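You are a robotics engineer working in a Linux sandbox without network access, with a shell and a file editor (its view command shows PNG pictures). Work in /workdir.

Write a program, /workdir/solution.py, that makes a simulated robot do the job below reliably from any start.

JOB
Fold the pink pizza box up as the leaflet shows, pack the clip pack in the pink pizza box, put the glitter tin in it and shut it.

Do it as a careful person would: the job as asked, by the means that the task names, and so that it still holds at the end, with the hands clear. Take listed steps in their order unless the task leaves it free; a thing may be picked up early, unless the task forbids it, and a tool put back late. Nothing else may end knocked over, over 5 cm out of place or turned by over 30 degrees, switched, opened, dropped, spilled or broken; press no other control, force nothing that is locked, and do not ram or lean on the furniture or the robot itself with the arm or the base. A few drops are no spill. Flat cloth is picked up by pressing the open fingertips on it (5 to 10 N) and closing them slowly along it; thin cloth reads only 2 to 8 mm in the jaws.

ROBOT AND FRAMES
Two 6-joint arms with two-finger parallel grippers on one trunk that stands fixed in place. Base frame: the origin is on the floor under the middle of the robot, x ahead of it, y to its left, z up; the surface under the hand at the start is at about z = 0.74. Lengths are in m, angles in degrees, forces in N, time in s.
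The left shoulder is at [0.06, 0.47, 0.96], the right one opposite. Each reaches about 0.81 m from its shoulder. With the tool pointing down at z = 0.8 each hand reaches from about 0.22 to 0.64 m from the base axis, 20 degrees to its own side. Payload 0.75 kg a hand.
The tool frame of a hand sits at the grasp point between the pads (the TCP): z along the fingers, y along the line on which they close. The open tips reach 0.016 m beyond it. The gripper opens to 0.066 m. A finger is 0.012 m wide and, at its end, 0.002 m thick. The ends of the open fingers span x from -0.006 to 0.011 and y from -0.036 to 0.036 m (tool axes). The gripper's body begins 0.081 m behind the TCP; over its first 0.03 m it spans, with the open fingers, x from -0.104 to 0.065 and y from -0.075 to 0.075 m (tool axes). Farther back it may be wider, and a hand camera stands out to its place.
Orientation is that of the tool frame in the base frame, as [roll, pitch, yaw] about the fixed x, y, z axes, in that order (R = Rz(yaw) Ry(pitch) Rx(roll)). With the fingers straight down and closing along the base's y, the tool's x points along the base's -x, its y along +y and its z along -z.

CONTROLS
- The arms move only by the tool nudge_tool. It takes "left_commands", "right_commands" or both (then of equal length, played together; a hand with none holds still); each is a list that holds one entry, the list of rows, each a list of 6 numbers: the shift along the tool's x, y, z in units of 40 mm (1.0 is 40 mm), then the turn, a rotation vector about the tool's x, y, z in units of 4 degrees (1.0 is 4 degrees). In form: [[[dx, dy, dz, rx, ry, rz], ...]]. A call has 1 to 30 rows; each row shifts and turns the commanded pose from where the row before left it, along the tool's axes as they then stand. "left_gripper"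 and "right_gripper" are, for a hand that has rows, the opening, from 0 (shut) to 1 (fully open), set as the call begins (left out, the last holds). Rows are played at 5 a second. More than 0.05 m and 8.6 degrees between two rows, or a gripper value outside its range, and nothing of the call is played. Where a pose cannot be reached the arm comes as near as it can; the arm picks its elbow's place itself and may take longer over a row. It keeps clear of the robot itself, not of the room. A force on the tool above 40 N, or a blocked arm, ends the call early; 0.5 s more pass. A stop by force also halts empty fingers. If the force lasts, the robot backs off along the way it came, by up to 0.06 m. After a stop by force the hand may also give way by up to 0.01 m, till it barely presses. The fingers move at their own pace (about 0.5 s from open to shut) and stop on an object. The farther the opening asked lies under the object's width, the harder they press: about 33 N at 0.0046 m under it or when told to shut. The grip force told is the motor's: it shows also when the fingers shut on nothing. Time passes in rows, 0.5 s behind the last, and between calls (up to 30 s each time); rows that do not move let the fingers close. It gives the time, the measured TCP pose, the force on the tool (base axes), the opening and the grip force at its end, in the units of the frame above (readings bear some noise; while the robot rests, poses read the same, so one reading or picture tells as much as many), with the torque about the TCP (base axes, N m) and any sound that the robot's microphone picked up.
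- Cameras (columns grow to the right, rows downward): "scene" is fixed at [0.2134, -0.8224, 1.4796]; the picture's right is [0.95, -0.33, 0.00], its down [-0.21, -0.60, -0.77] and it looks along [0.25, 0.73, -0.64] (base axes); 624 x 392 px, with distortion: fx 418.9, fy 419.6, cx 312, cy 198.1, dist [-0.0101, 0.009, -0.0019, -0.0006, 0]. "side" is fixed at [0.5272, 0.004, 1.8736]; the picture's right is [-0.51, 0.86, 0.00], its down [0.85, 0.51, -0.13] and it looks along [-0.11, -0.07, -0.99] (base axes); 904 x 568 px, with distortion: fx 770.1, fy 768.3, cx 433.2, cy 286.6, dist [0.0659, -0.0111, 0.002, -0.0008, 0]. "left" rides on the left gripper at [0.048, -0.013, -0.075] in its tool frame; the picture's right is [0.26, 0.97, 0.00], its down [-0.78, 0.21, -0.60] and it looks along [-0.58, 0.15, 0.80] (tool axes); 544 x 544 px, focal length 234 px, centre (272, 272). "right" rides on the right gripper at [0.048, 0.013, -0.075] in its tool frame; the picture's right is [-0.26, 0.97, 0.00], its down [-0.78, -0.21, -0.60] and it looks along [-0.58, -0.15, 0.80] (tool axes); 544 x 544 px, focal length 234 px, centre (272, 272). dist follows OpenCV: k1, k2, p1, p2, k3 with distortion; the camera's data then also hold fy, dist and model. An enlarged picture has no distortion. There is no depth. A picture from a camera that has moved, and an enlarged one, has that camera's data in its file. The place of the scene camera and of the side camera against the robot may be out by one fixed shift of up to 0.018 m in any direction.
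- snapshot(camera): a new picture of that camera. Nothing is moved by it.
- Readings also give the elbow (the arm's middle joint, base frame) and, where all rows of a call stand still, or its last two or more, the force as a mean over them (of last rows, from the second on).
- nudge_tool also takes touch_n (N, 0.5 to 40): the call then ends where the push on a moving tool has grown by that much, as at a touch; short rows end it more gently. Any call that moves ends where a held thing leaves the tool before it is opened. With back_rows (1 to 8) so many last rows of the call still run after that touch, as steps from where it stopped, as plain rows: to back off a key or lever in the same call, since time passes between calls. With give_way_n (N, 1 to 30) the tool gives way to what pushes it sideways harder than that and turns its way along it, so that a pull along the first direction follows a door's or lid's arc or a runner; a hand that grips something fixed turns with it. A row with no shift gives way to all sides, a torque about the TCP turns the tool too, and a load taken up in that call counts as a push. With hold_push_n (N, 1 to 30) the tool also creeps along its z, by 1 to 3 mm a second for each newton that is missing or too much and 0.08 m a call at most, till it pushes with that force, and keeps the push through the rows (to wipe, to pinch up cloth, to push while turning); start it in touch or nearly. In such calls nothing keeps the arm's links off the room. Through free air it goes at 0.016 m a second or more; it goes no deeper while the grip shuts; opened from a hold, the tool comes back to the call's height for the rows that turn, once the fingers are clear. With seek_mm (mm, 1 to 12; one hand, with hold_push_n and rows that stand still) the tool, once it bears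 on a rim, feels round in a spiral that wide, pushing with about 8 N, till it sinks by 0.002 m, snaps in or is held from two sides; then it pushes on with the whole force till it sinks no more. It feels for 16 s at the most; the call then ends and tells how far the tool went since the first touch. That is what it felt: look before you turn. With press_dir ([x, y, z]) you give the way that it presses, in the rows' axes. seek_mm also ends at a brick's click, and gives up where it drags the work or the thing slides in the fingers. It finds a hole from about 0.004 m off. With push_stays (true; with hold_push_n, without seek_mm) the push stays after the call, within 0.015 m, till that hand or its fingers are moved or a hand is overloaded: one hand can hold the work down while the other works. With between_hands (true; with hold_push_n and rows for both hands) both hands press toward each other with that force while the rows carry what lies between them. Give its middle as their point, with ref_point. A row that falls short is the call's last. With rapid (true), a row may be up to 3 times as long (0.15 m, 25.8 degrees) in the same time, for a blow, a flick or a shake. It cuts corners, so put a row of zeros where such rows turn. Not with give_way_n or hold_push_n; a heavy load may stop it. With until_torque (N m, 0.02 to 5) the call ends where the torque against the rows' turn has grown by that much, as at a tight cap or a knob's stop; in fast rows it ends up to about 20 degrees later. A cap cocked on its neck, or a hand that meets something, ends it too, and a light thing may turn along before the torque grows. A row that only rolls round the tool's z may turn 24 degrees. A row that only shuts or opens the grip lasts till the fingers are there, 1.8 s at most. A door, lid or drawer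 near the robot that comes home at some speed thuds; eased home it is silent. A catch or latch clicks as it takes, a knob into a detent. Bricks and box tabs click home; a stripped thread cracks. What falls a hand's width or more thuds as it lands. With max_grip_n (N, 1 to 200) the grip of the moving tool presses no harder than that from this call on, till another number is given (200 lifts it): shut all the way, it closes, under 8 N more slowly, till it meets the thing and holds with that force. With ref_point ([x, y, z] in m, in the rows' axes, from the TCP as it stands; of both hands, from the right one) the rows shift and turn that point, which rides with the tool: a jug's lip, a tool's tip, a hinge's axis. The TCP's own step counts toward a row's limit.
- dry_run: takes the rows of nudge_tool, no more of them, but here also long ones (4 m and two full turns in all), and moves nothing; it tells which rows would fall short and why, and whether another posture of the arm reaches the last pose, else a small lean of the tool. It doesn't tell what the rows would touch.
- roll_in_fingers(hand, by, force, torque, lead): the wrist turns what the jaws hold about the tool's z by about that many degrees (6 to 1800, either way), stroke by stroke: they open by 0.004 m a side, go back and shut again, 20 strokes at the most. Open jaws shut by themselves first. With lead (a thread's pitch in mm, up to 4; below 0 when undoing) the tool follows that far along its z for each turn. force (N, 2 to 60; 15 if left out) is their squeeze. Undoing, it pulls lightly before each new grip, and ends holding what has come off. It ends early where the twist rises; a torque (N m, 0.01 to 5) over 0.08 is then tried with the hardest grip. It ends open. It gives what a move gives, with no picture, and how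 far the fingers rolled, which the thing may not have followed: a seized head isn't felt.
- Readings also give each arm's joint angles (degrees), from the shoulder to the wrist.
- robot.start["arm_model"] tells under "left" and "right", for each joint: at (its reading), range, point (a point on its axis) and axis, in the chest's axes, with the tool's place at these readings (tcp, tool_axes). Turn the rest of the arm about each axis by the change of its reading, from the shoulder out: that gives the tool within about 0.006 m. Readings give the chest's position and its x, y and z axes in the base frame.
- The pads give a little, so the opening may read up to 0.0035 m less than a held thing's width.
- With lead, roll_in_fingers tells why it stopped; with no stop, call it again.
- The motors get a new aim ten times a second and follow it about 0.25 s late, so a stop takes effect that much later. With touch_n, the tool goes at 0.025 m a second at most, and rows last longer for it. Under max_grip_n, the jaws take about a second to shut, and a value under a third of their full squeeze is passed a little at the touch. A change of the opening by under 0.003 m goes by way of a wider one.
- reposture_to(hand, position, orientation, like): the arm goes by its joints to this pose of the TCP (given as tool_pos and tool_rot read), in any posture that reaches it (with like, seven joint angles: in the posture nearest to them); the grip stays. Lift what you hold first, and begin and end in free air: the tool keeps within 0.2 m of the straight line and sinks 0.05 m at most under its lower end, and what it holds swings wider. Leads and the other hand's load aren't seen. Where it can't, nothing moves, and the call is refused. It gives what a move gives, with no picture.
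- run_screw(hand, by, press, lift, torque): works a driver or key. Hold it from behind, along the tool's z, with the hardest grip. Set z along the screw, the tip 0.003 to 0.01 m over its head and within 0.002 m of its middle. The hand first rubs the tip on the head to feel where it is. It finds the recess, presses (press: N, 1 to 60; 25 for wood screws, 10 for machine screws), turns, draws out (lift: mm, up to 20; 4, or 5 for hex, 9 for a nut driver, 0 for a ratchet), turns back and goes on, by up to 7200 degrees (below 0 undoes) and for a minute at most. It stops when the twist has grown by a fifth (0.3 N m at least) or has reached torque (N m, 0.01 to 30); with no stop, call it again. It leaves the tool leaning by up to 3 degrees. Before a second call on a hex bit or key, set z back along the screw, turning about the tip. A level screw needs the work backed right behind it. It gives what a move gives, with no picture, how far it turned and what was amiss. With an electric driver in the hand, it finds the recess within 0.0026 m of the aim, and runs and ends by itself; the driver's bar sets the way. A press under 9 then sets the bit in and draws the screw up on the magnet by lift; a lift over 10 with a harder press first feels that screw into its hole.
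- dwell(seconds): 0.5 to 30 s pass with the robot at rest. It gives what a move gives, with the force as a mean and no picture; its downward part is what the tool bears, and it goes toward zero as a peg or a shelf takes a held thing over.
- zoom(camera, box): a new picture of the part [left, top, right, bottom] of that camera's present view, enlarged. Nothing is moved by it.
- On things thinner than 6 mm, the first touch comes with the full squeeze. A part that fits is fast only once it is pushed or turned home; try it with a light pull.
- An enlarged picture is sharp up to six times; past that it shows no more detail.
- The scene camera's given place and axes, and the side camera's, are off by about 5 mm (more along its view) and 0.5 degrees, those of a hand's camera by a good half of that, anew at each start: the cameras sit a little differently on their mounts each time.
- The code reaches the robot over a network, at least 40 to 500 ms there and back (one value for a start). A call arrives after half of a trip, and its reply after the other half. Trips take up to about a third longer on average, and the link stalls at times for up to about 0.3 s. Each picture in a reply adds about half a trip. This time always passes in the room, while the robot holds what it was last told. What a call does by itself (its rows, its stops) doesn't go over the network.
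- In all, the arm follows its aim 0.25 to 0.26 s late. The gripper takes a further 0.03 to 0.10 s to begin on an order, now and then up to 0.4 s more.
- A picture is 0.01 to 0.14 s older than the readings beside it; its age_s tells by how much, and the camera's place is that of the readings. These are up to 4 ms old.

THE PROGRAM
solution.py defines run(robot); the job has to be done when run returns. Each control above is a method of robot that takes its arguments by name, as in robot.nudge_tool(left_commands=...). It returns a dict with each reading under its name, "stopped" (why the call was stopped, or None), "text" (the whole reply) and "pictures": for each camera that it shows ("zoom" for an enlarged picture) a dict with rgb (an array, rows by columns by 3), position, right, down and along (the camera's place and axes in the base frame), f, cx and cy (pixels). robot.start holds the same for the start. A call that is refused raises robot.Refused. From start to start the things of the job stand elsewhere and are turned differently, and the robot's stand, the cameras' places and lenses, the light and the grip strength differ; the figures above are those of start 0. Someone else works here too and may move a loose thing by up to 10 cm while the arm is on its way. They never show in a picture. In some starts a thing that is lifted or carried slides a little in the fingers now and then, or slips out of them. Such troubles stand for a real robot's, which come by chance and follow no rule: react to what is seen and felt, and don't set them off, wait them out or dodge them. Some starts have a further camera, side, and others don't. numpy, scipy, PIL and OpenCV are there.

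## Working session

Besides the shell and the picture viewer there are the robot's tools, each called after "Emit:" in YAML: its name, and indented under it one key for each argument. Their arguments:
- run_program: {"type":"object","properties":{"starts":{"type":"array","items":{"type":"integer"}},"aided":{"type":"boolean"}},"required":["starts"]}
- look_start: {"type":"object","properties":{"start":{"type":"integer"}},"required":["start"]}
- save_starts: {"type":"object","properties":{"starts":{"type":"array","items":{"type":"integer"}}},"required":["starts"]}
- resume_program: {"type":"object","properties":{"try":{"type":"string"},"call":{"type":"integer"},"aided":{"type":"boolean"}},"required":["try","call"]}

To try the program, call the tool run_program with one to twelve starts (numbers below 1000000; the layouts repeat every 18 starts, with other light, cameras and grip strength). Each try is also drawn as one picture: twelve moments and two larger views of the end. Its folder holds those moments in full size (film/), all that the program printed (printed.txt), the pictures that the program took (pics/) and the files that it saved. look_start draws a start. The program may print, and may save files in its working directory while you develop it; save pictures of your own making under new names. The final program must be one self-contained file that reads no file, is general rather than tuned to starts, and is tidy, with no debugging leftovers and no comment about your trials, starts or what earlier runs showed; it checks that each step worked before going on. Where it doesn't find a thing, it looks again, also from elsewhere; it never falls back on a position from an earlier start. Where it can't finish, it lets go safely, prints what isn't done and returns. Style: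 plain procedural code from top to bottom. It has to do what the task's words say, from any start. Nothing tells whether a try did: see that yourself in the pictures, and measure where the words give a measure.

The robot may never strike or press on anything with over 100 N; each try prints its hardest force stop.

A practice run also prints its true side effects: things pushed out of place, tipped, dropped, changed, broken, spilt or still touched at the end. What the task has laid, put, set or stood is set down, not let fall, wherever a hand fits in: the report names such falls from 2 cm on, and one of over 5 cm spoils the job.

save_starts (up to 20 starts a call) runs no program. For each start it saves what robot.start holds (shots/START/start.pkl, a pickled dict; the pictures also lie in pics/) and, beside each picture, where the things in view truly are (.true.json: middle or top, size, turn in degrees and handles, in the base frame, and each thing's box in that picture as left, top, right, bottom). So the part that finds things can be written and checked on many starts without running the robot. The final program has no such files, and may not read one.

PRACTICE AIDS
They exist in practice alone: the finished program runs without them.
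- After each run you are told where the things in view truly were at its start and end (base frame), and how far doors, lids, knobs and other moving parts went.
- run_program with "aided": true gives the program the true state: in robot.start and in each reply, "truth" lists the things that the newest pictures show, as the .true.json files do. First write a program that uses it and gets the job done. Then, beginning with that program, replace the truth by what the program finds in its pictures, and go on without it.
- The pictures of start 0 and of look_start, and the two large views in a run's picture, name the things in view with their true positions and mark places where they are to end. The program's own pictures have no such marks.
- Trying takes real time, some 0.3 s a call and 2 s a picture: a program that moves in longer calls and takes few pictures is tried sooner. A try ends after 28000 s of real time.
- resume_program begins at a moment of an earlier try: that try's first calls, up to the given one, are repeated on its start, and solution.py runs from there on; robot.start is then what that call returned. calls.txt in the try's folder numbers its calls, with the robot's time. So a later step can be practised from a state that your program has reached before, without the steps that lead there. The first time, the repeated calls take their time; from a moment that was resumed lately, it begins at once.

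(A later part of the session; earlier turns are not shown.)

Emit:
run_program:
  starts: [2,3,4,5,6,9,10,11,12,14,16,17]
  aided: true

```text
start 2: the program ran to its end; ended at 806 s after 497 calls; force stops 3, the hardest at 43 N; side effects: none; picture: runs/038_start2/film.png
truly, at the start (base frame, m): pink pizza box middle [0.368, -0.097, 0.741], turned 177.0 degrees; clip pack middle [0.38, 0.23, 0.754], turned -146.0 degrees; pink pizza box inside top [0.368, -0.099, 0.743], turned 177.0 degrees; glitter tin middle [0.318, 0.338, 0.754], turned -160.0 degrees; pink pizza box right side middle [0.242, -0.091, 0.741], turned to 0.0 degrees (shut 90.0, open 0.0); pink pizza box back wall middle [0.362, -0.228, 0.741], turned to -0.0 degrees (shut 90.0, open 0.0); goods tray middle [0.353, 0.278, 0.745], turned -150.0 degrees; pink pizza box right back ear middle [0.236, -0.222, 0.741], turned to 0.0 degrees (shut 90.0, open 0.0); pink pizza box front wall middle [0.374, 0.034, 0.741], turned to -0.0 degrees (shut 90.0, open 0.0); pink pizza box left side middle [0.494, -0.103, 0.741], turned to 0.0 degrees (shut 90.0, open 0.0); pink pizza box inner wall middle [0.377, 0.089, 0.741], turned to 0.0 degrees (shut 90.0, open 0.0); pink pizza box right front ear middle [0.248, 0.041, 0.741], turned to -0.0 degrees (shut 90.0, open 0.0); pink pizza box wall top middle [0.375, 0.062, 0.741], turned to -0.0 degrees (shut 90.0, open 0.0); pink pizza box left back ear middle [0.488, -0.234, 0.741], turned to 0.0 degrees (shut 90.0, open 0.0); pink pizza box left front ear middle [0.5, 0.029, 0.741], turned to -0.0 degrees (shut 90.0, open 0.0); pink pizza box lid middle [0.356, -0.354, 0.741], turned to 0.0 degrees (shut 90.0, open 0.0)
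truly, at the end (base frame, m): pink pizza box middle [0.397, -0.078, 0.741], turned -179.0 degrees; clip pack middle [0.357, -0.064, 0.753], turned -179.0 degrees; pink pizza box inside top [0.397, -0.079, 0.743], turned -179.0 degrees; glitter tin middle [0.439, -0.042, 0.753], turned -84.0 degrees; goods tray middle [0.353, 0.278, 0.745], turned -150.0 degrees; pink pizza box wall top middle [0.395, 0.026, 0.791], turned to 82.2 degrees (shut 90.0, open 0.0); pink pizza box right front ear middle [0.322, 0.024, 0.766], turned to 89.6 degrees (shut 90.0, open 0.0); pink pizza box front wall middle [0.395, 0.029, 0.766], turned to 89.5 degrees (shut 90.0, open 0.0); pink pizza box inner wall middle [0.395, 0.022, 0.767], turned to 96.9 degrees (shut 90.0, open 0.0); pink pizza box lid flap middle [0.395, 0.019, 0.764], turned to 89.0 degrees (shut 90.0, open 0.0); pink pizza box right back ear middle [0.325, -0.183, 0.766], turned to 90.0 degrees (shut 90.0, open 0.0); pink pizza box back wall middle [0.399, -0.184, 0.766], turned to 90.5 degrees (shut 90.0, open 0.0); pink pizza box left back ear middle [0.474, -0.179, 0.766], turned to 90.0 degrees (shut 90.0, open 0.0); pink pizza box lid middle [0.397, -0.082, 0.787], turned to 91.4 degrees (shut 90.0, open 0.0); pink pizza box right side middle [0.295, -0.08, 0.766], turned to 89.4 degrees (shut 90.0, open 0.0); pink pizza box right lid wing middle [0.301, -0.082, 0.768], turned to 94.1 degrees (shut 90.0, open 0.0)
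truly, parts that move: pink pizza box right side turns from 90 (shut) to 0 (open) degrees: 0 at the start, 0 to 154.4 on the way, 89.4 at the end; pink pizza box back wall turns from 90 (shut) to 0 (open) degrees: -0 at the start, -0.5 to 90.6 on the way, 90.5 at the end; pink pizza box right back ear turns from 90 (shut) to 0 (open) degrees: 0 at the start, -54.5 to 172 on the way, 90 at the end; pink pizza box front wall turns from 90 (shut) to 0 (open) degrees: -0 at the start, -0.3 to 90.6 on the way, 89.5 at the end; pink pizza box left side turns from 90 (shut) to 0 (open) degrees: 0 at the start, 0 to 147.4 on the way, 89.4 at the end; pink pizza box inner wall turns from 90 (shut) to 0 (open) degrees: 0 at the start, 0 to 109.8 on the way, 96.9 at the end; pink pizza box right front ear turns from 90 (shut) to 0 (open) degrees: -0 at the start, -54.5 to 171.9 on the way, 89.6 at the end; pink pizza box wall top turns from 90 (shut) to 0 (open) degrees: -0 at the start, -0.5 to 98.6 on the way, 82.2 at the end
The box is folded, packed and shut.

start 3: the program ran to its end; ended at 755 s after 499 calls; force stops 3, the hardest at 43 N; side effects: none; picture: runs/038_start3/film.png
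truly, at the start (base frame, m): pink pizza box middle [0.468, -0.133, 0.741], turned 177.0 degrees; clip pack middle [0.53, 0.217, 0.754], turned 76.0 degrees; pink pizza box inside top [0.468, -0.135, 0.743], turned 177.0 degrees; glitter tin middle [0.649, 0.178, 0.754], turned 62.0 degrees; pink pizza box right side middle [0.342, -0.126, 0.741], turned to 0.0 degrees (shut 90.0, open 0.0); pink pizza box right back ear middle [0.335, -0.256, 0.741], turned to 0.0 degrees (shut 90.0, open 0.0); pink pizza box back wall middle [0.46, -0.264, 0.741], turned to -0.0 degrees (shut 90.0, open 0.0); pink pizza box right lid wing middle [0.337, -0.387, 0.741], turned to 0.0 degrees (shut 90.0, open 0.0); pink pizza box right front ear middle [0.35, 0.006, 0.741], turned to -0.0 degrees (shut 90.0, open 0.0); pink pizza box lid middle [0.453, -0.39, 0.741], turned to 0.0 degrees (shut 90.0, open 0.0); pink pizza box front wall middle [0.475, -0.002, 0.741], turned to -0.0 degrees (shut 90.0, open 0.0); pink pizza box left side middle [0.594, -0.14, 0.741], turned to 0.0 degrees (shut 90.0, open 0.0); pink pizza box left back ear middle [0.586, -0.271, 0.741], turned to 0.0 degrees (shut 90.0, open 0.0); pink pizza box wall top middle [0.477, 0.026, 0.741], turned to -0.0 degrees (shut 90.0, open 0.0); pink pizza box inner wall middle [0.479, 0.053, 0.741], turned to 0.0 degrees (shut 90.0, open 0.0); pink pizza box left lid wing middle [0.569, -0.4, 0.741], turned to 0.0 degrees (shut 90.0, open 0.0)
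truly, at the end (base frame, m): pink pizza box middle [0.398, -0.082, 0.741], turned -178.0 degrees; clip pack middle [0.353, -0.07, 0.753], turned 1.0 degrees; pink pizza box inside top [0.398, -0.084, 0.743], turned -178.0 degrees; glitter tin middle [0.442, -0.05, 0.753], turned 49.0 degrees; pink pizza box wall top middle [0.394, 0.021, 0.791], turned to 83.1 degrees (shut 90.0, open 0.0); pink pizza box right front ear middle [0.322, 0.019, 0.766], turned to 89.6 degrees (shut 90.0, open 0.0); pink pizza box front wall middle [0.394, 0.025, 0.766], turned to 89.5 degrees (shut 90.0, open 0.0); pink pizza box inner wall middle [0.395, 0.018, 0.767], turned to 96.0 degrees (shut 90.0, open 0.0); pink pizza box lid flap middle [0.395, 0.014, 0.764], turned to 88.9 degrees (shut 90.0, open 0.0); pink pizza box right back ear middle [0.326, -0.188, 0.766], turned to 89.9 degrees (shut 90.0, open 0.0); pink pizza box left front ear middle [0.467, 0.023, 0.766], turned to 89.6 degrees (shut 90.0, open 0.0); pink pizza box back wall middle [0.401, -0.189, 0.766], turned to 90.4 degrees (shut 90.0, open 0.0); pink pizza box left back ear middle [0.475, -0.183, 0.766], turned to 89.9 degrees (shut 90.0, open 0.0); goods tray middle [0.582, 0.2, 0.745], turned 72.0 degrees; pink pizza box lid middle [0.398, -0.087, 0.787], turned to 91.4 degrees (shut 90.0, open 0.0); pink pizza box right side middle [0.296, -0.085, 0.766], turned to 89.4 degrees (shut 90.0, open 0.0)
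truly, parts that move: pink pizza box right side turns from 90 (shut) to 0 (open) degrees: 0 at the start, 0 to 147.9 on the way, 89.4 at the end; pink pizza box right back ear turns from 90 (shut) to 0 (open) degrees: 0 at the start, -31.2 to 172 on the way, 89.9 at the end; pink pizza box back wall turns from 90 (shut) to 0 (open) degrees: -0 at the start, -0.2 to 90.6 on the way, 90.4 at the end; pink pizza box right lid wing turns from 90 (shut) to 0 (open) degrees: 0 at the start, 0 to 169.5 on the way, 92.4 at the end; pink pizza box right front ear turns from 90 (shut) to 0 (open) degrees: -0 at the start, -30.8 to 172 on the way, 89.6 at the end; pink pizza box lid turns from 90 (shut) to 0 (open) degrees: 0 at the start, -1.9 to 91.4 on the way, 91.4 at the end; pink pizza box front wall turns from 90 (shut) to 0 (open) degrees: -0 at the start, -0.4 to 92.1 on the way, 89.5 at the end; pink pizza box left side turns from 90 (shut) to 0 (open) degrees: 0 at the start, 0 to 145.7 on the way, 89.4 at the end
The box is folded, packed and shut.

start 4: the program ran to its end; ended at 727 s after 493 calls; force stops 2, the hardest at 45 N; side effects: none; picture: runs/038_start4/film.png
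truly, at the start (base frame, m): pink pizza box middle [0.376, -0.162, 0.741], turned -160.0 degrees; clip pack middle [0.384, 0.262, 0.754], turned -2.0 degrees; pink pizza box inside top [0.376, -0.164, 0.743], turned -160.0 degrees; glitter tin middle [0.372, 0.138, 0.754], turned -16.0 degrees; pink pizza box back wall middle [0.42, -0.286, 0.741], turned to -0.0 degrees (shut 90.0, open 0.0); pink pizza box left back ear middle [0.539, -0.242, 0.741], turned to 0.0 degrees (shut 90.0, open 0.0); pink pizza box right back ear middle [0.302, -0.328, 0.741], turned to 0.0 degrees (shut 90.0, open 0.0); pink pizza box left side middle [0.494, -0.119, 0.741], turned to 0.0 degrees (shut 90.0, open 0.0); pink pizza box right side middle [0.257, -0.206, 0.741], turned to 0.0 degrees (shut 90.0, open 0.0); pink pizza box lid middle [0.464, -0.404, 0.741], turned to 0.0 degrees (shut 90.0, open 0.0); pink pizza box inner wall middle [0.312, 0.013, 0.741], turned to 0.0 degrees (shut 90.0, open 0.0); pink pizza box left lid wing middle [0.574, -0.368, 0.741], turned to 0.0 degrees (shut 90.0, open 0.0); pink pizza box front wall middle [0.331, -0.039, 0.741], turned to -0.0 degrees (shut 90.0, open 0.0); pink pizza box right lid wing middle [0.355, -0.447, 0.741], turned to 0.0 degrees (shut 90.0, open 0.0); pink pizza box wall top middle [0.321, -0.013, 0.741], turned to -0.0 degrees (shut 90.0, open 0.0); goods tray middle [0.379, 0.208, 0.745], turned -6.0 degrees
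truly, at the end (base frame, m): pink pizza box middle [0.396, -0.085, 0.741], turned -179.0 degrees; clip pack middle [0.352, -0.072, 0.753], turned 2.0 degrees; pink pizza box inside top [0.396, -0.087, 0.743], turned -179.0 degrees; glitter tin middle [0.434, -0.048, 0.753], turned 61.0 degrees; goods tray middle [0.379, 0.208, 0.745], turned -6.0 degrees; pink pizza box wall top middle [0.394, 0.019, 0.791], turned to 81.6 degrees (shut 90.0, open 0.0); pink pizza box right front ear middle [0.322, 0.017, 0.766], turned to 89.6 degrees (shut 90.0, open 0.0); pink pizza box front wall middle [0.394, 0.022, 0.766], turned to 89.5 degrees (shut 90.0, open 0.0); pink pizza box inner wall middle [0.394, 0.015, 0.767], turned to 97.5 degrees (shut 90.0, open 0.0); pink pizza box lid flap middle [0.394, 0.011, 0.764], turned to 89.0 degrees (shut 90.0, open 0.0); pink pizza box right back ear middle [0.324, -0.19, 0.766], turned to 90.0 degrees (shut 90.0, open 0.0); pink pizza box left front ear middle [0.467, 0.02, 0.766], turned to 89.6 degrees (shut 90.0, open 0.0); pink pizza box back wall middle [0.399, -0.191, 0.766], turned to 90.5 degrees (shut 90.0, open 0.0); pink pizza box left back ear middle [0.473, -0.187, 0.766], turned to 90.0 degrees (shut 90.0, open 0.0); pink pizza box lid middle [0.396, -0.09, 0.787], turned to 91.4 degrees (shut 90.0, open 0.0); pink pizza box right side middle [0.295, -0.087, 0.766], turned to 89.4 degrees (shut 90.0, open 0.0)
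truly, parts that move: pink pizza box back wall turns from 90 (shut) to 0 (open) degrees: -0 at the start, -0.4 to 90.6 on the way, 90.5 at the end; pink pizza box left back ear turns from 90 (shut) to 0 (open) degrees: 0 at the start, -16.4 to 168 on the way, 90 at the end; pink pizza box right back ear turns from 90 (shut) to 0 (open) degrees: 0 at the start, -54.4 to 172 on the way, 90 at the end; pink pizza box left side turns from 90 (shut) to 0 (open) degrees: 0 at the start, 0 to 144.1 on the way, 89.4 at the end; pink pizza box right side turns from 90 (shut) to 0 (open) degrees: 0 at the start, 0 to 154.4 on the way, 89.4 at the end; pink pizza box lid turns from 90 (shut) to 0 (open) degrees: 0 at the start, -1.9 to 91.4 on the way, 91.4 at the end; pink pizza box inner wall turns from 90 (shut) to 0 (open) degrees: 0 at the start, 0 to 110.4 on the way, 97.5 at the end; pink pizza box left lid wing turns from 90 (shut) to 0 (open) degrees: 0 at the start, 0 to 172 on the way, 92.1 at the end
The box is folded, packed and shut.

start 5: the program ran to its end; ended at 855 s after 490 calls; force stops 1, the hardest at 40 N; side effects: none; picture: runs/038_start5/film.png
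truly, at the start (base frame, m): pink pizza box middle [0.357, -0.105, 0.741], turned -175.0 degrees; clip pack middle [0.447, 0.214, 0.754], turned 115.0 degrees; pink pizza box inside top [0.357, -0.106, 0.743], turned -175.0 degrees; glitter tin middle [0.564, 0.258, 0.754], turned 101.0 degrees; pink pizza box right side middle [0.231, -0.116, 0.741], turned to 0.0 degrees (shut 90.0, open 0.0); pink pizza box inner wall middle [0.339, 0.081, 0.741], turned to 0.0 degrees (shut 90.0, open 0.0); pink pizza box right front ear middle [0.219, 0.016, 0.741], turned to -0.0 degrees (shut 90.0, open 0.0); pink pizza box wall top middle [0.342, 0.054, 0.741], turned to -0.0 degrees (shut 90.0, open 0.0); pink pizza box front wall middle [0.345, 0.026, 0.741], turned to -0.0 degrees (shut 90.0, open 0.0); pink pizza box right back ear middle [0.244, -0.246, 0.741], turned to 0.0 degrees (shut 90.0, open 0.0); pink pizza box back wall middle [0.369, -0.235, 0.741], turned to -0.0 degrees (shut 90.0, open 0.0); pink pizza box left front ear middle [0.47, 0.039, 0.741], turned to -0.0 degrees (shut 90.0, open 0.0); pink pizza box left side middle [0.482, -0.093, 0.741], turned to 0.0 degrees (shut 90.0, open 0.0); goods tray middle [0.499, 0.234, 0.745], turned 111.0 degrees; pink pizza box left back ear middle [0.494, -0.223, 0.741], turned to 0.0 degrees (shut 90.0, open 0.0); pink pizza box right lid wing middle [0.265, -0.375, 0.741], turned to 0.0 degrees (shut 90.0, open 0.0)
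truly, at the end (base frame, m): pink pizza box middle [0.391, -0.081, 0.741], turned -179.0 degrees; clip pack middle [0.346, -0.069, 0.753], turned -180.0 degrees; pink pizza box inside top [0.391, -0.083, 0.743], turned -179.0 degrees; glitter tin middle [0.43, -0.046, 0.753], turned 130.0 degrees; pink pizza box wall top middle [0.389, 0.022, 0.791], turned to 83.0 degrees (shut 90.0, open 0.0); pink pizza box right front ear middle [0.317, 0.021, 0.766], turned to 89.6 degrees (shut 90.0, open 0.0); pink pizza box front wall middle [0.389, 0.026, 0.766], turned to 89.5 degrees (shut 90.0, open 0.0); pink pizza box inner wall middle [0.389, 0.019, 0.767], turned to 96.1 degrees (shut 90.0, open 0.0); pink pizza box lid flap middle [0.389, 0.015, 0.764], turned to 89.0 degrees (shut 90.0, open 0.0); goods tray middle [0.499, 0.234, 0.745], turned 111.0 degrees; pink pizza box right back ear middle [0.319, -0.186, 0.766], turned to 89.9 degrees (shut 90.0, open 0.0); pink pizza box left front ear middle [0.462, 0.024, 0.766], turned to 89.6 degrees (shut 90.0, open 0.0); pink pizza box back wall middle [0.393, -0.187, 0.766], turned to 90.4 degrees (shut 90.0, open 0.0); pink pizza box left back ear middle [0.467, -0.183, 0.766], turned to 89.9 degrees (shut 90.0, open 0.0); pink pizza box lid middle [0.391, -0.086, 0.787], turned to 91.4 degrees (shut 90.0, open 0.0); pink pizza box right side middle [0.289, -0.083, 0.766], turned to 89.9 degrees (shut 90.0, open 0.0)
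truly, parts that move: pink pizza box right side turns from 90 (shut) to 0 (open) degrees: 0 at the start, 0 to 151.1 on the way, 89.9 at the end; pink pizza box inner wall turns from 90 (shut) to 0 (open) degrees: 0 at the start, 0 to 109.1 on the way, 96.1 at the end; pink pizza box right front ear turns from 90 (shut) to 0 (open) degrees: -0 at the start, -42.1 to 172 on the way, 89.6 at the end; pink pizza box wall top turns from 90 (shut) to 0 (open) degrees: -0 at the start, -0.4 to 98 on the way, 83 at the end; pink pizza box front wall turns from 90 (shut) to 0 (open) degrees: -0 at the start, -0.5 to 90.9 on the way, 89.5 at the end; pink pizza box right back ear turns from 90 (shut) to 0 (open) degrees: 0 at the start, -42.4 to 168 on the way, 89.9 at the end; pink pizza box back wall turns from 90 (shut) to 0 (open) degrees: -0 at the start, -0.2 to 90.6 on the way, 90.4 at the end; pink pizza box left front ear turns from 90 (shut) to 0 (open) degrees: -0 at the start, -22.3 to 169.3 on the way, 89.6 at the end
The box is folded, packed and shut.

start 6: the program ran to its end; ended at 1085 s after 650 calls; force stops 1, the hardest at 44 N; side effects: none; picture: runs/038_start6/film.png
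truly, at the start (base frame, m): pink pizza box middle [0.311, -0.076, 0.741], turned -157.0 degrees; clip pack middle [0.344, 0.34, 0.754], turned 58.0 degrees; pink pizza box inside top [0.311, -0.077, 0.743], turned -157.0 degrees; glitter tin middle [0.445, 0.266, 0.754], turned 44.0 degrees; goods tray middle [0.388, 0.308, 0.745], turned 54.0 degrees; pink pizza box front wall middle [0.259, 0.045, 0.741], turned to -0.0 degrees (shut 90.0, open 0.0); pink pizza box wall top middle [0.248, 0.071, 0.741], turned to -0.0 degrees (shut 90.0, open 0.0); pink pizza box inner wall middle [0.237, 0.096, 0.741], turned to 0.0 degrees (shut 90.0, open 0.0); pink pizza box left front ear middle [0.374, 0.096, 0.741], turned to -0.0 degrees (shut 90.0, open 0.0); pink pizza box left side middle [0.427, -0.026, 0.741], turned to 0.0 degrees (shut 90.0, open 0.0); pink pizza box right side middle [0.195, -0.125, 0.741], turned to 0.0 degrees (shut 90.0, open 0.0); pink pizza box back wall middle [0.363, -0.196, 0.741], turned to -0.0 degrees (shut 90.0, open 0.0); pink pizza box left back ear middle [0.478, -0.146, 0.741], turned to 0.0 degrees (shut 90.0, open 0.0); pink pizza box right back ear middle [0.247, -0.245, 0.741], turned to 0.0 degrees (shut 90.0, open 0.0)
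truly, at the end (base frame, m): pink pizza box middle [0.388, -0.097, 0.741], turned -178.0 degrees; clip pack middle [0.341, -0.083, 0.753], turned -179.0 degrees; pink pizza box inside top [0.389, -0.098, 0.743], turned -178.0 degrees; glitter tin middle [0.431, -0.07, 0.753], turned 122.0 degrees; pink pizza box lid flap middle [0.398, -0.34, 0.954], turned to 82.3 degrees (shut 90.0, open 0.0); pink pizza box right lid wing middle [0.295, -0.288, 0.87], turned to 79.7 degrees (shut 90.0, open 0.0); pink pizza box lid middle [0.396, -0.298, 0.856], turned to 17.6 degrees (shut 90.0, open 0.0); pink pizza box left lid wing middle [0.491, -0.281, 0.87], turned to 95.3 degrees (shut 90.0, open 0.0); pink pizza box wall top middle [0.385, 0.007, 0.791], turned to 82.0 degrees (shut 90.0, open 0.0); goods tray middle [0.388, 0.308, 0.745], turned 54.0 degrees; pink pizza box front wall middle [0.384, 0.01, 0.766], turned to 89.5 degrees (shut 90.0, open 0.0); pink pizza box inner wall middle [0.385, 0.003, 0.767], turned to 97.1 degrees (shut 90.0, open 0.0); pink pizza box right back ear middle [0.318, -0.203, 0.767], turned to 89.3 degrees (shut 90.0, open 0.0); pink pizza box back wall middle [0.393, -0.223, 0.757], turned to 38.5 degrees (shut 90.0, open 0.0); pink pizza box left front ear middle [0.457, 0.009, 0.767], turned to 89.6 degrees (shut 90.0, open 0.0); pink pizza box left back ear middle [0.467, -0.198, 0.767], turned to 88.1 degrees (shut 90.0, open 0.0)
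truly, parts that move: pink pizza box front wall turns from 90 (shut) to 0 (open) degrees: -0 at the start, -0.1 to 90.7 on the way, 89.5 at the end; pink pizza box wall top turns from 90 (shut) to 0 (open) degrees: -0 at the start, -0.4 to 97.2 on the way, 82 at the end; pink pizza box inner wall turns from 90 (shut) to 0 (open) degrees: 0 at the start, 0 to 109.8 on the way, 97.1 at the end; pink pizza box left front ear turns from 90 (shut) to 0 (open) degrees: -0 at the start, -25.5 to 168.9 on the way, 89.6 at the end; pink pizza box left side turns from 90 (shut) to 0 (open) degrees: 0 at the start, 0 to 147.1 on the way, 88.8 at the end; pink pizza box right side turns from 90 (shut) to 0 (open) degrees: 0 at the start, 0 to 161.1 on the way, 88.9 at the end; pink pizza box back wall turns from 90 (shut) to 0 (open) degrees: -0 at the start, -1.8 to 91.3 on the way, 38.5 at the end; pink pizza box left back ear turns from 90 (shut) to 0 (open) degrees: 0 at the start, -25.9 to 172 on the way, 88.1 at the end
Setback at shutting the lid: the lid sticks on its way.
Setback at shutting the lid: the lid sticks on its way.
Setback at shutting the lid: the lid sticks on its way.
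Setback at shutting the lid: the lid sticks on its way.
Not done: shutting the lid.

start 9: the program ran to its end; ended at 780 s after 530 calls; force stops 3, the hardest at 44 N; side effects: none; picture: runs/038_start9/film.png
truly, at the start (base frame, m): pink pizza box middle [0.342, -0.159, 0.741], turned 161.0 degrees; clip pack middle [0.538, 0.189, 0.754], turned -101.0 degrees; pink pizza box inside top [0.341, -0.16, 0.743], turned 161.0 degrees; glitter tin middle [0.418, 0.221, 0.754], turned -115.0 degrees; pink pizza box left side middle [0.461, -0.199, 0.741], turned to 0.0 degrees (shut 90.0, open 0.0); goods tray middle [0.485, 0.203, 0.745], turned -105.0 degrees; pink pizza box back wall middle [0.3, -0.283, 0.741], turned to -0.0 degrees (shut 90.0, open 0.0); pink pizza box front wall middle [0.384, -0.034, 0.741], turned to -0.0 degrees (shut 90.0, open 0.0); pink pizza box left back ear middle [0.419, -0.323, 0.741], turned to 0.0 degrees (shut 90.0, open 0.0); pink pizza box right side middle [0.223, -0.118, 0.741], turned to 0.0 degrees (shut 90.0, open 0.0); pink pizza box left front ear middle [0.504, -0.074, 0.741], turned to -0.0 degrees (shut 90.0, open 0.0); pink pizza box inner wall middle [0.402, 0.018, 0.741], turned to 0.0 degrees (shut 90.0, open 0.0); pink pizza box wall top middle [0.393, -0.008, 0.741], turned to -0.0 degrees (shut 90.0, open 0.0); pink pizza box right back ear middle [0.181, -0.242, 0.741], turned to 0.0 degrees (shut 90.0, open 0.0); pink pizza box right front ear middle [0.265, 0.007, 0.741], turned to 0.0 degrees (shut 90.0, open 0.0); pink pizza box lid middle [0.259, -0.402, 0.741], turned to -0.0 degrees (shut 90.0, open 0.0)
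truly, at the end (base frame, m): pink pizza box middle [0.397, -0.087, 0.741], turned -179.0 degrees; clip pack middle [0.355, -0.072, 0.753], turned -179.0 degrees; glitter tin middle [0.441, -0.053, 0.753], turned -38.0 degrees; pink pizza box wall top middle [0.395, 0.017, 0.791], turned to 82.3 degrees (shut 90.0, open 0.0); goods tray middle [0.485, 0.203, 0.745], turned -105.0 degrees; pink pizza box right front ear middle [0.323, 0.016, 0.766], turned to 89.6 degrees (shut 90.0, open 0.0); pink pizza box front wall middle [0.395, 0.02, 0.766], turned to 89.5 degrees (shut 90.0, open 0.0); pink pizza box inner wall middle [0.395, 0.013, 0.767], turned to 96.8 degrees (shut 90.0, open 0.0); pink pizza box lid flap middle [0.395, 0.01, 0.764], turned to 89.0 degrees (shut 90.0, open 0.0); pink pizza box right back ear middle [0.325, -0.191, 0.766], turned to 89.9 degrees (shut 90.0, open 0.0); pink pizza box left front ear middle [0.467, 0.018, 0.766], turned to 89.6 degrees (shut 90.0, open 0.0); pink pizza box back wall middle [0.398, -0.193, 0.766], turned to 90.4 degrees (shut 90.0, open 0.0); pink pizza box left back ear middle [0.472, -0.188, 0.766], turned to 89.9 degrees (shut 90.0, open 0.0); pink pizza box lid middle [0.397, -0.091, 0.787], turned to 91.4 degrees (shut 90.0, open 0.0); pink pizza box right side middle [0.295, -0.088, 0.766], turned to 90.8 degrees (shut 90.0, open 0.0); pink pizza box right lid wing middle [0.3, -0.09, 0.768], turned to 90.3 degrees (shut 90.0, open 0.0)
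truly, parts that move: pink pizza box left side turns from 90 (shut) to 0 (open) degrees: 0 at the start, 0 to 148.8 on the way, 90 at the end; pink pizza box back wall turns from 90 (shut) to 0 (open) degrees: -0 at the start, -0.7 to 90.6 on the way, 90.4 at the end; pink pizza box front wall turns from 90 (shut) to 0 (open) degrees: -0 at the start, -0.2 to 90.6 on the way, 89.5 at the end; pink pizza box left back ear turns from 90 (shut) to 0 (open) degrees: 0 at the start, -28.4 to 168.6 on the way, 89.9 at the end; pink pizza box right side turns from 90 (shut) to 0 (open) degrees: 0 at the start, 0 to 148.6 on the way, 90.8 at the end; pink pizza box left front ear turns from 90 (shut) to 0 (open) degrees: -0 at the start, -27.9 to 171.8 on the way, 89.6 at the end; pink pizza box inner wall turns from 90 (shut) to 0 (open) degrees: 0 at the start, 0 to 109.3 on the way, 96.8 at the end; pink pizza box wall top turns from 90 (shut) to 0 (open) degrees: -0 at the start, -0.5 to 98.4 on the way, 82.3 at the end
The box is folded, packed and shut.

start 10: the program ran to its end; ended at 737 s after 429 calls; force stops 1, the hardest at 45 N; side effects: none; picture: runs/038_start10/film.png
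truly, at the start (base frame, m): pink pizza box middle [0.344, -0.058, 0.741], turned -166.0 degrees; clip pack middle [0.417, 0.264, 0.754], turned -103.0 degrees; pink pizza box inside top [0.344, -0.06, 0.743], turned -166.0 degrees; glitter tin middle [0.297, 0.3, 0.754], turned -117.0 degrees; goods tray middle [0.364, 0.28, 0.745], turned -107.0 degrees; pink pizza box right side middle [0.222, -0.09, 0.741], turned to 0.0 degrees (shut 90.0, open 0.0); pink pizza box front wall middle [0.311, 0.069, 0.741], turned to -0.0 degrees (shut 90.0, open 0.0); pink pizza box right front ear middle [0.189, 0.039, 0.741], turned to -0.0 degrees (shut 90.0, open 0.0); pink pizza box wall top middle [0.304, 0.096, 0.741], turned to -0.0 degrees (shut 90.0, open 0.0); pink pizza box back wall middle [0.377, -0.185, 0.741], turned to -0.0 degrees (shut 90.0, open 0.0); pink pizza box right back ear middle [0.254, -0.216, 0.741], turned to 0.0 degrees (shut 90.0, open 0.0); pink pizza box inner wall middle [0.297, 0.123, 0.741], turned to 0.0 degrees (shut 90.0, open 0.0); pink pizza box left side middle [0.466, -0.026, 0.741], turned to 0.0 degrees (shut 90.0, open 0.0); pink pizza box left front ear middle [0.433, 0.102, 0.741], turned to -0.0 degrees (shut 90.0, open 0.0); pink pizza box left back ear middle [0.498, -0.153, 0.741], turned to 0.0 degrees (shut 90.0, open 0.0); pink pizza box lid middle [0.408, -0.307, 0.741], turned to 0.0 degrees (shut 90.0, open 0.0)
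truly, at the end (base frame, m): pink pizza box middle [0.328, -0.111, 0.741], turned -177.0 degrees; clip pack middle [0.417, 0.264, 0.754], turned -103.0 degrees; pink pizza box inside top [0.329, -0.112, 0.743], turned -177.0 degrees; glitter tin middle [0.297, 0.3, 0.754], turned -117.0 degrees; pink pizza box lid middle [0.342, -0.367, 0.742], turned to -0.1 degrees (shut 90.0, open 0.0); goods tray middle [0.364, 0.28, 0.745], turned -107.0 degrees; pink pizza box lid flap middle [0.348, -0.489, 0.742], turned to 1.1 degrees (shut 90.0, open 0.0); pink pizza box right lid wing middle [0.226, -0.377, 0.742], turned to 0.1 degrees (shut 90.0, open 0.0); pink pizza box wall top middle [0.321, 0.026, 0.783], turned to 39.6 degrees (shut 90.0, open 0.0); pink pizza box left lid wing middle [0.458, -0.365, 0.742], turned to 0.2 degrees (shut 90.0, open 0.0); pink pizza box inner wall middle [0.322, 0.003, 0.794], turned to 70.5 degrees (shut 90.0, open 0.0); pink pizza box right back ear middle [0.228, -0.247, 0.765], turned to -6.3 degrees (shut 90.0, open 0.0); pink pizza box back wall middle [0.335, -0.242, 0.742], turned to 0.1 degrees (shut 90.0, open 0.0); pink pizza box front wall middle [0.322, 0.011, 0.761], turned to 51.7 degrees (shut 90.0, open 0.0); pink pizza box left back ear middle [0.442, -0.235, 0.765], turned to -6.1 degrees (shut 90.0, open 0.0); pink pizza box left front ear middle [0.398, -0.002, 0.769], turned to 87.7 degrees (shut 90.0, open 0.0)
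truly, parts that move: pink pizza box right side turns from 90 (shut) to 0 (open) degrees: 0 at the start, 0 to 145.4 on the way, 82.3 at the end; pink pizza box front wall turns from 90 (shut) to 0 (open) degrees: -0 at the start, -0.5 to 92.4 on the way, 51.7 at the end; pink pizza box right front ear turns from 90 (shut) to 0 (open) degrees: -0 at the start, -18.3 to 172 on the way, 87.9 at the end; pink pizza box wall top turns from 90 (shut) to 0 (open) degrees: -0 at the start, -0.4 to 70.1 on the way, 39.6 at the end; pink pizza box back wall turns from 90 (shut) to 0 (open) degrees: -0 at the start, -0.6 to 4.1 on the way, 0.1 at the end; pink pizza box right back ear turns from 90 (shut) to 0 (open) degrees: 0 at the start, -18.4 to 0.3 on the way, -6.3 at the end; pink pizza box inner wall turns from 90 (shut) to 0 (open) degrees: 0 at the start, 0 to 120.1 on the way, 70.5 at the end; pink pizza box left side turns from 90 (shut) to 0 (open) degrees: 0 at the start, 0 to 145.7 on the way, 83.6 at the end
Setback at the inner wall and its tabs: the tabs have not clicked home.
Setback at the inner wall and its tabs: the tabs have not clicked home.
Setback at the inner wall and its tabs: the tabs have not clicked home.
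Setback at the inner wall and its tabs: the tabs have not clicked home.
Not done: the inner wall and its tabs; the back ears; the lid's wings and flap; the back wall; packing the clip pack; putting in the glitter tin; shutting the lid.

start 11: the program ran to its end; ended at 849 s after 565 calls; force stops 3, the hardest at 49 N; side effects: none; picture: runs/038_start11/film.png
truly, at the start (base frame, m): pink pizza box middle [0.309, -0.148, 0.741], turned -179.0 degrees; clip pack middle [0.384, 0.26, 0.754], turned -49.0 degrees; pink pizza box inside top [0.309, -0.15, 0.743], turned -179.0 degrees; glitter tin middle [0.284, 0.185, 0.754], turned -63.0 degrees; pink pizza box left back ear middle [0.437, -0.276, 0.741], turned to 0.0 degrees (shut 90.0, open 0.0); pink pizza box left side middle [0.435, -0.145, 0.741], turned to 0.0 degrees (shut 90.0, open 0.0); pink pizza box back wall middle [0.311, -0.279, 0.741], turned to -0.0 degrees (shut 90.0, open 0.0); box leaflet middle [0.636, -0.301, 0.873], turned -95.0 degrees; pink pizza box left lid wing middle [0.431, -0.406, 0.741], turned to 0.0 degrees (shut 90.0, open 0.0); goods tray middle [0.34, 0.227, 0.745], turned -53.0 degrees; pink pizza box lid middle [0.314, -0.405, 0.741], turned to 0.0 degrees (shut 90.0, open 0.0); pink pizza box left front ear middle [0.432, -0.013, 0.741], turned to -0.0 degrees (shut 90.0, open 0.0); pink pizza box front wall middle [0.306, -0.017, 0.741], turned to -0.0 degrees (shut 90.0, open 0.0); pink pizza box right back ear middle [0.186, -0.281, 0.741], turned to 0.0 degrees (shut 90.0, open 0.0); pink pizza box right side middle [0.182, -0.151, 0.741], turned to 0.0 degrees (shut 90.0, open 0.0); pink pizza box inner wall middle [0.305, 0.038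, 0.741], turned to 0.0 degrees (shut 90.0, open 0.0)
truly, at the end (base frame, m): pink pizza box middle [0.399, -0.097, 0.741], turned -175.0 degrees; clip pack middle [0.366, -0.086, 0.753], turned 4.0 degrees; pink pizza box inside top [0.4, -0.098, 0.743], turned -175.0 degrees; glitter tin middle [0.441, -0.057, 0.753], turned 18.0 degrees; goods tray middle [0.34, 0.227, 0.745], turned -53.0 degrees; pink pizza box wall top middle [0.39, 0.006, 0.791], turned to 82.4 degrees (shut 90.0, open 0.0); pink pizza box front wall middle [0.39, 0.01, 0.766], turned to 89.5 degrees (shut 90.0, open 0.0); pink pizza box right front ear middle [0.318, 0.0, 0.766], turned to 89.6 degrees (shut 90.0, open 0.0); pink pizza box inner wall middle [0.39, 0.003, 0.767], turned to 96.7 degrees (shut 90.0, open 0.0); pink pizza box right back ear middle [0.335, -0.205, 0.766], turned to 93.1 degrees (shut 90.0, open 0.0); pink pizza box lid flap middle [0.391, -0.001, 0.764], turned to 89.0 degrees (shut 90.0, open 0.0); pink pizza box left front ear middle [0.462, 0.013, 0.766], turned to 89.6 degrees (shut 90.0, open 0.0); pink pizza box back wall middle [0.409, -0.203, 0.766], turned to 90.4 degrees (shut 90.0, open 0.0); pink pizza box left back ear middle [0.483, -0.193, 0.766], turned to 90.1 degrees (shut 90.0, open 0.0); pink pizza box lid middle [0.4, -0.101, 0.787], turned to 91.4 degrees (shut 90.0, open 0.0); pink pizza box right lid wing middle [0.303, -0.107, 0.768], turned to 90.3 degrees (shut 90.0, open 0.0)
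truly, parts that move: pink pizza box left back ear turns from 90 (shut) to 0 (open) degrees: 0 at the start, -19.9 to 170.2 on the way, 90.1 at the end; pink pizza box left side turns from 90 (shut) to 0 (open) degrees: 0 at the start, 0 to 145.1 on the way, 89.4 at the end; pink pizza box back wall turns from 90 (shut) to 0 (open) degrees: -0 at the start, -0.4 to 90.6 on the way, 90.4 at the end; pink pizza box left lid wing turns from 90 (shut) to 0 (open) degrees: 0 at the start, 0 to 171 on the way, 89 at the end; pink pizza box lid turns from 90 (shut) to 0 (open) degrees: 0 at the start, -2.3 to 91.4 on the way, 91.4 at the end; pink pizza box left front ear turns from 90 (shut) to 0 (open) degrees: -0 at the start, -19.6 to 170.8 on the way, 89.6 at the end; pink pizza box front wall turns from 90 (shut) to 0 (open) degrees: -0 at the start, -0.2 to 91.8 on the way, 89.5 at the end; pink pizza box right back ear turns from 90 (shut) to 0 (open) degrees: 0 at the start, -44.3 to 170.3 on the way, 93.1 at the end
Setback at packing the clip pack: the left hand has no hold on the clip pack.
The box is folded, packed and shut.

start 12: the program ran to its end; ended at 972 s after 524 calls; force stops 6, the hardest at 50 N; side effects: none; picture: runs/038_start12/film.png
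truly, at the start (base frame, m): pink pizza box middle [0.384, -0.129, 0.741], turned 151.0 degrees; clip pack middle [0.544, 0.258, 0.754], turned -33.0 degrees; pink pizza box inside top [0.383, -0.131, 0.743], turned 151.0 degrees; glitter tin middle [0.469, 0.159, 0.754], turned -47.0 degrees; pink pizza box back wall middle [0.32, -0.244, 0.741], turned to -0.0 degrees (shut 90.0, open 0.0); pink pizza box left side middle [0.494, -0.191, 0.741], turned to 0.0 degrees (shut 90.0, open 0.0); pink pizza box left back ear middle [0.43, -0.305, 0.741], turned to 0.0 degrees (shut 90.0, open 0.0); pink pizza box right side middle [0.274, -0.068, 0.741], turned to 0.0 degrees (shut 90.0, open 0.0); pink pizza box right back ear middle [0.21, -0.182, 0.741], turned to 0.0 degrees (shut 90.0, open 0.0); pink pizza box right front ear middle [0.339, 0.048, 0.741], turned to 0.0 degrees (shut 90.0, open 0.0); pink pizza box lid middle [0.258, -0.354, 0.741], turned to -0.0 degrees (shut 90.0, open 0.0); pink pizza box front wall middle [0.448, -0.015, 0.741], turned to -0.0 degrees (shut 90.0, open 0.0); pink pizza box left lid wing middle [0.358, -0.414, 0.741], turned to 0.0 degrees (shut 90.0, open 0.0); pink pizza box wall top middle [0.462, 0.01, 0.741], turned to -0.0 degrees (shut 90.0, open 0.0); pink pizza box left front ear middle [0.558, -0.075, 0.741], turned to -0.0 degrees (shut 90.0, open 0.0); pink pizza box right lid wing middle [0.155, -0.3, 0.741], turned to 0.0 degrees (shut 90.0, open 0.0)
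truly, at the end (base frame, m): pink pizza box middle [0.397, -0.082, 0.741], turned -177.0 degrees; clip pack middle [0.354, -0.069, 0.753], turned -178.0 degrees; pink pizza box inside top [0.397, -0.084, 0.743], turned -177.0 degrees; glitter tin middle [0.437, -0.047, 0.753], turned 30.0 degrees; pink pizza box wall top middle [0.392, 0.022, 0.791], turned to 81.7 degrees (shut 90.0, open 0.0); pink pizza box right front ear middle [0.32, 0.018, 0.766], turned to 89.6 degrees (shut 90.0, open 0.0); pink pizza box front wall middle [0.392, 0.025, 0.766], turned to 89.5 degrees (shut 90.0, open 0.0); pink pizza box inner wall middle [0.393, 0.018, 0.767], turned to 97.4 degrees (shut 90.0, open 0.0); pink pizza box lid flap middle [0.393, 0.014, 0.764], turned to 88.9 degrees (shut 90.0, open 0.0); goods tray middle [0.511, 0.214, 0.745], turned -37.0 degrees; pink pizza box right back ear middle [0.328, -0.188, 0.766], turned to 90.2 degrees (shut 90.0, open 0.0); pink pizza box left front ear middle [0.465, 0.025, 0.766], turned to 89.6 degrees (shut 90.0, open 0.0); pink pizza box back wall middle [0.402, -0.188, 0.766], turned to 90.3 degrees (shut 90.0, open 0.0); pink pizza box left back ear middle [0.476, -0.182, 0.766], turned to 89.8 degrees (shut 90.0, open 0.0); pink pizza box lid middle [0.397, -0.087, 0.787], turned to 91.5 degrees (shut 90.0, open 0.0); pink pizza box right side middle [0.295, -0.086, 0.766], turned to 89.6 degrees (shut 90.0, open 0.0)
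truly, parts that move: pink pizza box back wall turns from 90 (shut) to 0 (open) degrees: -0 at the start, -0.5 to 90.6 on the way, 90.3 at the end; pink pizza box left side turns from 90 (shut) to 0 (open) degrees: 0 at the start, 0 to 145.1 on the way, 89.4 at the end; pink pizza box left back ear turns from 90 (shut) to 0 (open) degrees: 0 at the start, -22.2 to 168.9 on the way, 89.8 at the end; pink pizza box right side turns from 90 (shut) to 0 (open) degrees: 0 at the start, 0 to 160.8 on the way, 89.6 at the end; pink pizza box right back ear turns from 90 (shut) to 0 (open) degrees: 0 at the start, -76.7 to 172 on the way, 90.2 at the end; pink pizza box right front ear turns from 90 (shut) to 0 (open) degrees: 0 at the start, -76.7 to 171.9 on the way, 89.6 at the end; pink pizza box lid turns from 90 (shut) to 0 (open) degrees: -0 at the start, -1.8 to 91.5 on the way, 91.5 at the end; pink pizza box front wall turns from 90 (shut) to 0 (open) degrees: -0 at the start, -0.1 to 91.3 on the way, 89.5 at the end
Setback at the inner wall and its tabs: the inner wall does not go down.
The box is folded, packed and shut.

start 14: the program ran to its end; ended at 829 s after 557 calls; force stops 2, the hardest at 40 N; side effects: none; picture: runs/038_start14/film.png
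truly, at the start (base frame, m): pink pizza box middle [0.344, -0.098, 0.741], turned 172.0 degrees; clip pack middle [0.412, 0.201, 0.754], turned 103.0 degrees; pink pizza box inside top [0.344, -0.1, 0.743], turned 172.0 degrees; glitter tin middle [0.535, 0.221, 0.754], turned 89.0 degrees; pink pizza box right side middle [0.219, -0.081, 0.741], turned to 0.0 degrees (shut 90.0, open 0.0); pink pizza box back wall middle [0.326, -0.228, 0.741], turned to -0.0 degrees (shut 90.0, open 0.0); pink pizza box left side middle [0.469, -0.116, 0.741], turned to 0.0 degrees (shut 90.0, open 0.0); pink pizza box front wall middle [0.363, 0.032, 0.741], turned to -0.0 degrees (shut 90.0, open 0.0); goods tray middle [0.466, 0.21, 0.745], turned 99.0 degrees; pink pizza box inner wall middle [0.37, 0.086, 0.741], turned to 0.0 degrees (shut 90.0, open 0.0); pink pizza box wall top middle [0.366, 0.059, 0.741], turned to -0.0 degrees (shut 90.0, open 0.0); pink pizza box right back ear middle [0.201, -0.21, 0.741], turned to 0.0 degrees (shut 90.0, open 0.0); pink pizza box right front ear middle [0.238, 0.05, 0.741], turned to -0.0 degrees (shut 90.0, open 0.0); pink pizza box left back ear middle [0.451, -0.245, 0.741], turned to 0.0 degrees (shut 90.0, open 0.0); pink pizza box left front ear middle [0.488, 0.015, 0.741], turned to -0.0 degrees (shut 90.0, open 0.0); pink pizza box lid middle [0.308, -0.353, 0.741], turned to 0.0 degrees (shut 90.0, open 0.0)
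truly, at the end (base frame, m): pink pizza box middle [0.389, -0.095, 0.741], turned -178.0 degrees; clip pack middle [0.345, -0.081, 0.753], turned -178.0 degrees; glitter tin middle [0.428, -0.06, 0.753], turned 121.0 degrees; goods tray middle [0.466, 0.21, 0.745], turned 99.0 degrees; pink pizza box wall top middle [0.385, 0.009, 0.791], turned to 81.1 degrees (shut 90.0, open 0.0); pink pizza box right front ear middle [0.313, 0.006, 0.766], turned to 89.6 degrees (shut 90.0, open 0.0); pink pizza box front wall middle [0.385, 0.012, 0.766], turned to 89.5 degrees (shut 90.0, open 0.0); pink pizza box inner wall middle [0.385, 0.005, 0.767], turned to 98.0 degrees (shut 90.0, open 0.0); pink pizza box right back ear middle [0.319, -0.201, 0.766], turned to 89.7 degrees (shut 90.0, open 0.0); pink pizza box lid flap middle [0.385, 0.001, 0.765], turned to 88.9 degrees (shut 90.0, open 0.0); pink pizza box back wall middle [0.392, -0.201, 0.766], turned to 90.1 degrees (shut 90.0, open 0.0); pink pizza box left front ear middle [0.457, 0.011, 0.766], turned to 89.6 degrees (shut 90.0, open 0.0); pink pizza box left back ear middle [0.467, -0.195, 0.766], turned to 89.7 degrees (shut 90.0, open 0.0); pink pizza box lid middle [0.389, -0.1, 0.788], turned to 91.4 degrees (shut 90.0, open 0.0); pink pizza box right side middle [0.287, -0.099, 0.766], turned to 90.5 degrees (shut 90.0, open 0.0); pink pizza box right lid wing middle [0.292, -0.101, 0.768], turned to 90.4 degrees (shut 90.0, open 0.0)
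truly, parts that move: pink pizza box right side turns from 90 (shut) to 0 (open) degrees: 0 at the start, 0 to 153 on the way, 90.5 at the end; pink pizza box back wall turns from 90 (shut) to 0 (open) degrees: -0 at the start, -0.6 to 90.6 on the way, 90.1 at the end; pink pizza box left side turns from 90 (shut) to 0 (open) degrees: 0 at the start, 0 to 144.4 on the way, 89.5 at the end; pink pizza box front wall turns from 90 (shut) to 0 (open) degrees: -0 at the start, -0.4 to 91.3 on the way, 89.5 at the end; pink pizza box inner wall turns from 90 (shut) to 0 (open) degrees: 0 at the start, 0 to 109.4 on the way, 98 at the end; pink pizza box wall top turns from 90 (shut) to 0 (open) degrees: -0 at the start, -0.4 to 98 on the way, 81.1 at the end; pink pizza box right back ear turns from 90 (shut) to 0 (open) degrees: 0 at the start, -45.3 to 167.4 on the way, 89.7 at the end; pink pizza box right front ear turns from 90 (shut) to 0 (open) degrees: -0 at the start, -44.9 to 172 on the way, 89.6 at the end
Setback at the front ears: the far front ear does not stay in.
The box is folded, packed and shut.

start 16: the program ran to its end; ended at 915 s after 580 calls; force stops 6, the hardest at 46 N; side effects: none; picture: runs/038_start16/film.png
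truly, at the start (base frame, m): pink pizza box middle [0.259, -0.037, 0.741], turned 179.0 degrees; clip pack middle [0.476, 0.237, 0.754], turned -119.0 degrees; pink pizza box inside top [0.259, -0.039, 0.743], turned 179.0 degrees; glitter tin middle [0.372, 0.306, 0.754], turned -133.0 degrees; goods tray middle [0.43, 0.267, 0.745], turned -123.0 degrees; pink pizza box left side middle [0.385, -0.04, 0.741], turned to 0.0 degrees (shut 90.0, open 0.0); pink pizza box left back ear middle [0.383, -0.17, 0.741], turned to 0.0 degrees (shut 90.0, open 0.0); pink pizza box back wall middle [0.257, -0.169, 0.741], turned to -0.0 degrees (shut 90.0, open 0.0); pink pizza box inner wall middle [0.262, 0.149, 0.741], turned to 0.0 degrees (shut 90.0, open 0.0); pink pizza box left front ear middle [0.387, 0.093, 0.741], turned to -0.0 degrees (shut 90.0, open 0.0); pink pizza box front wall middle [0.261, 0.094, 0.741], turned to -0.0 degrees (shut 90.0, open 0.0); pink pizza box wall top middle [0.262, 0.122, 0.741], turned to -0.0 degrees (shut 90.0, open 0.0); pink pizza box left lid wing middle [0.371, -0.3, 0.741], turned to 0.0 degrees (shut 90.0, open 0.0); pink pizza box lid middle [0.255, -0.295, 0.741], turned to 0.0 degrees (shut 90.0, open 0.0); box leaflet middle [0.695, -0.137, 0.873], turned -84.0 degrees
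truly, at the end (base frame, m): pink pizza box middle [0.395, -0.09, 0.741], turned -178.0 degrees; clip pack middle [0.352, -0.078, 0.753], turned -179.0 degrees; glitter tin middle [0.437, -0.052, 0.753], turned -56.0 degrees; goods tray middle [0.43, 0.267, 0.745], turned -123.0 degrees; pink pizza box wall top middle [0.392, 0.013, 0.791], turned to 85.3 degrees (shut 90.0, open 0.0); pink pizza box front wall middle [0.392, 0.017, 0.766], turned to 89.4 degrees (shut 90.0, open 0.0); pink pizza box lid flap middle [0.392, 0.005, 0.778], turned to 88.6 degrees (shut 90.0, open 0.0); pink pizza box inner wall middle [0.392, 0.01, 0.767], turned to 93.8 degrees (shut 90.0, open 0.0); pink pizza box right back ear middle [0.324, -0.196, 0.766], turned to 89.4 degrees (shut 90.0, open 0.0); pink pizza box back wall middle [0.398, -0.198, 0.766], turned to 87.3 degrees (shut 90.0, open 0.0); pink pizza box left front ear middle [0.464, 0.016, 0.766], turned to 89.6 degrees (shut 90.0, open 0.0); pink pizza box lid middle [0.395, -0.097, 0.794], turned to 90.6 degrees (shut 90.0, open 0.0); pink pizza box right lid wing middle [0.298, -0.096, 0.775], turned to 90.8 degrees (shut 90.0, open 0.0); pink pizza box right side middle [0.293, -0.093, 0.766], turned to 89.4 degrees (shut 90.0, open 0.0); pink pizza box left lid wing middle [0.49, -0.09, 0.775], turned to 97.1 degrees (shut 90.0, open 0.0); pink pizza box left side middle [0.497, -0.087, 0.766], turned to 89.5 degrees (shut 90.0, open 0.0)
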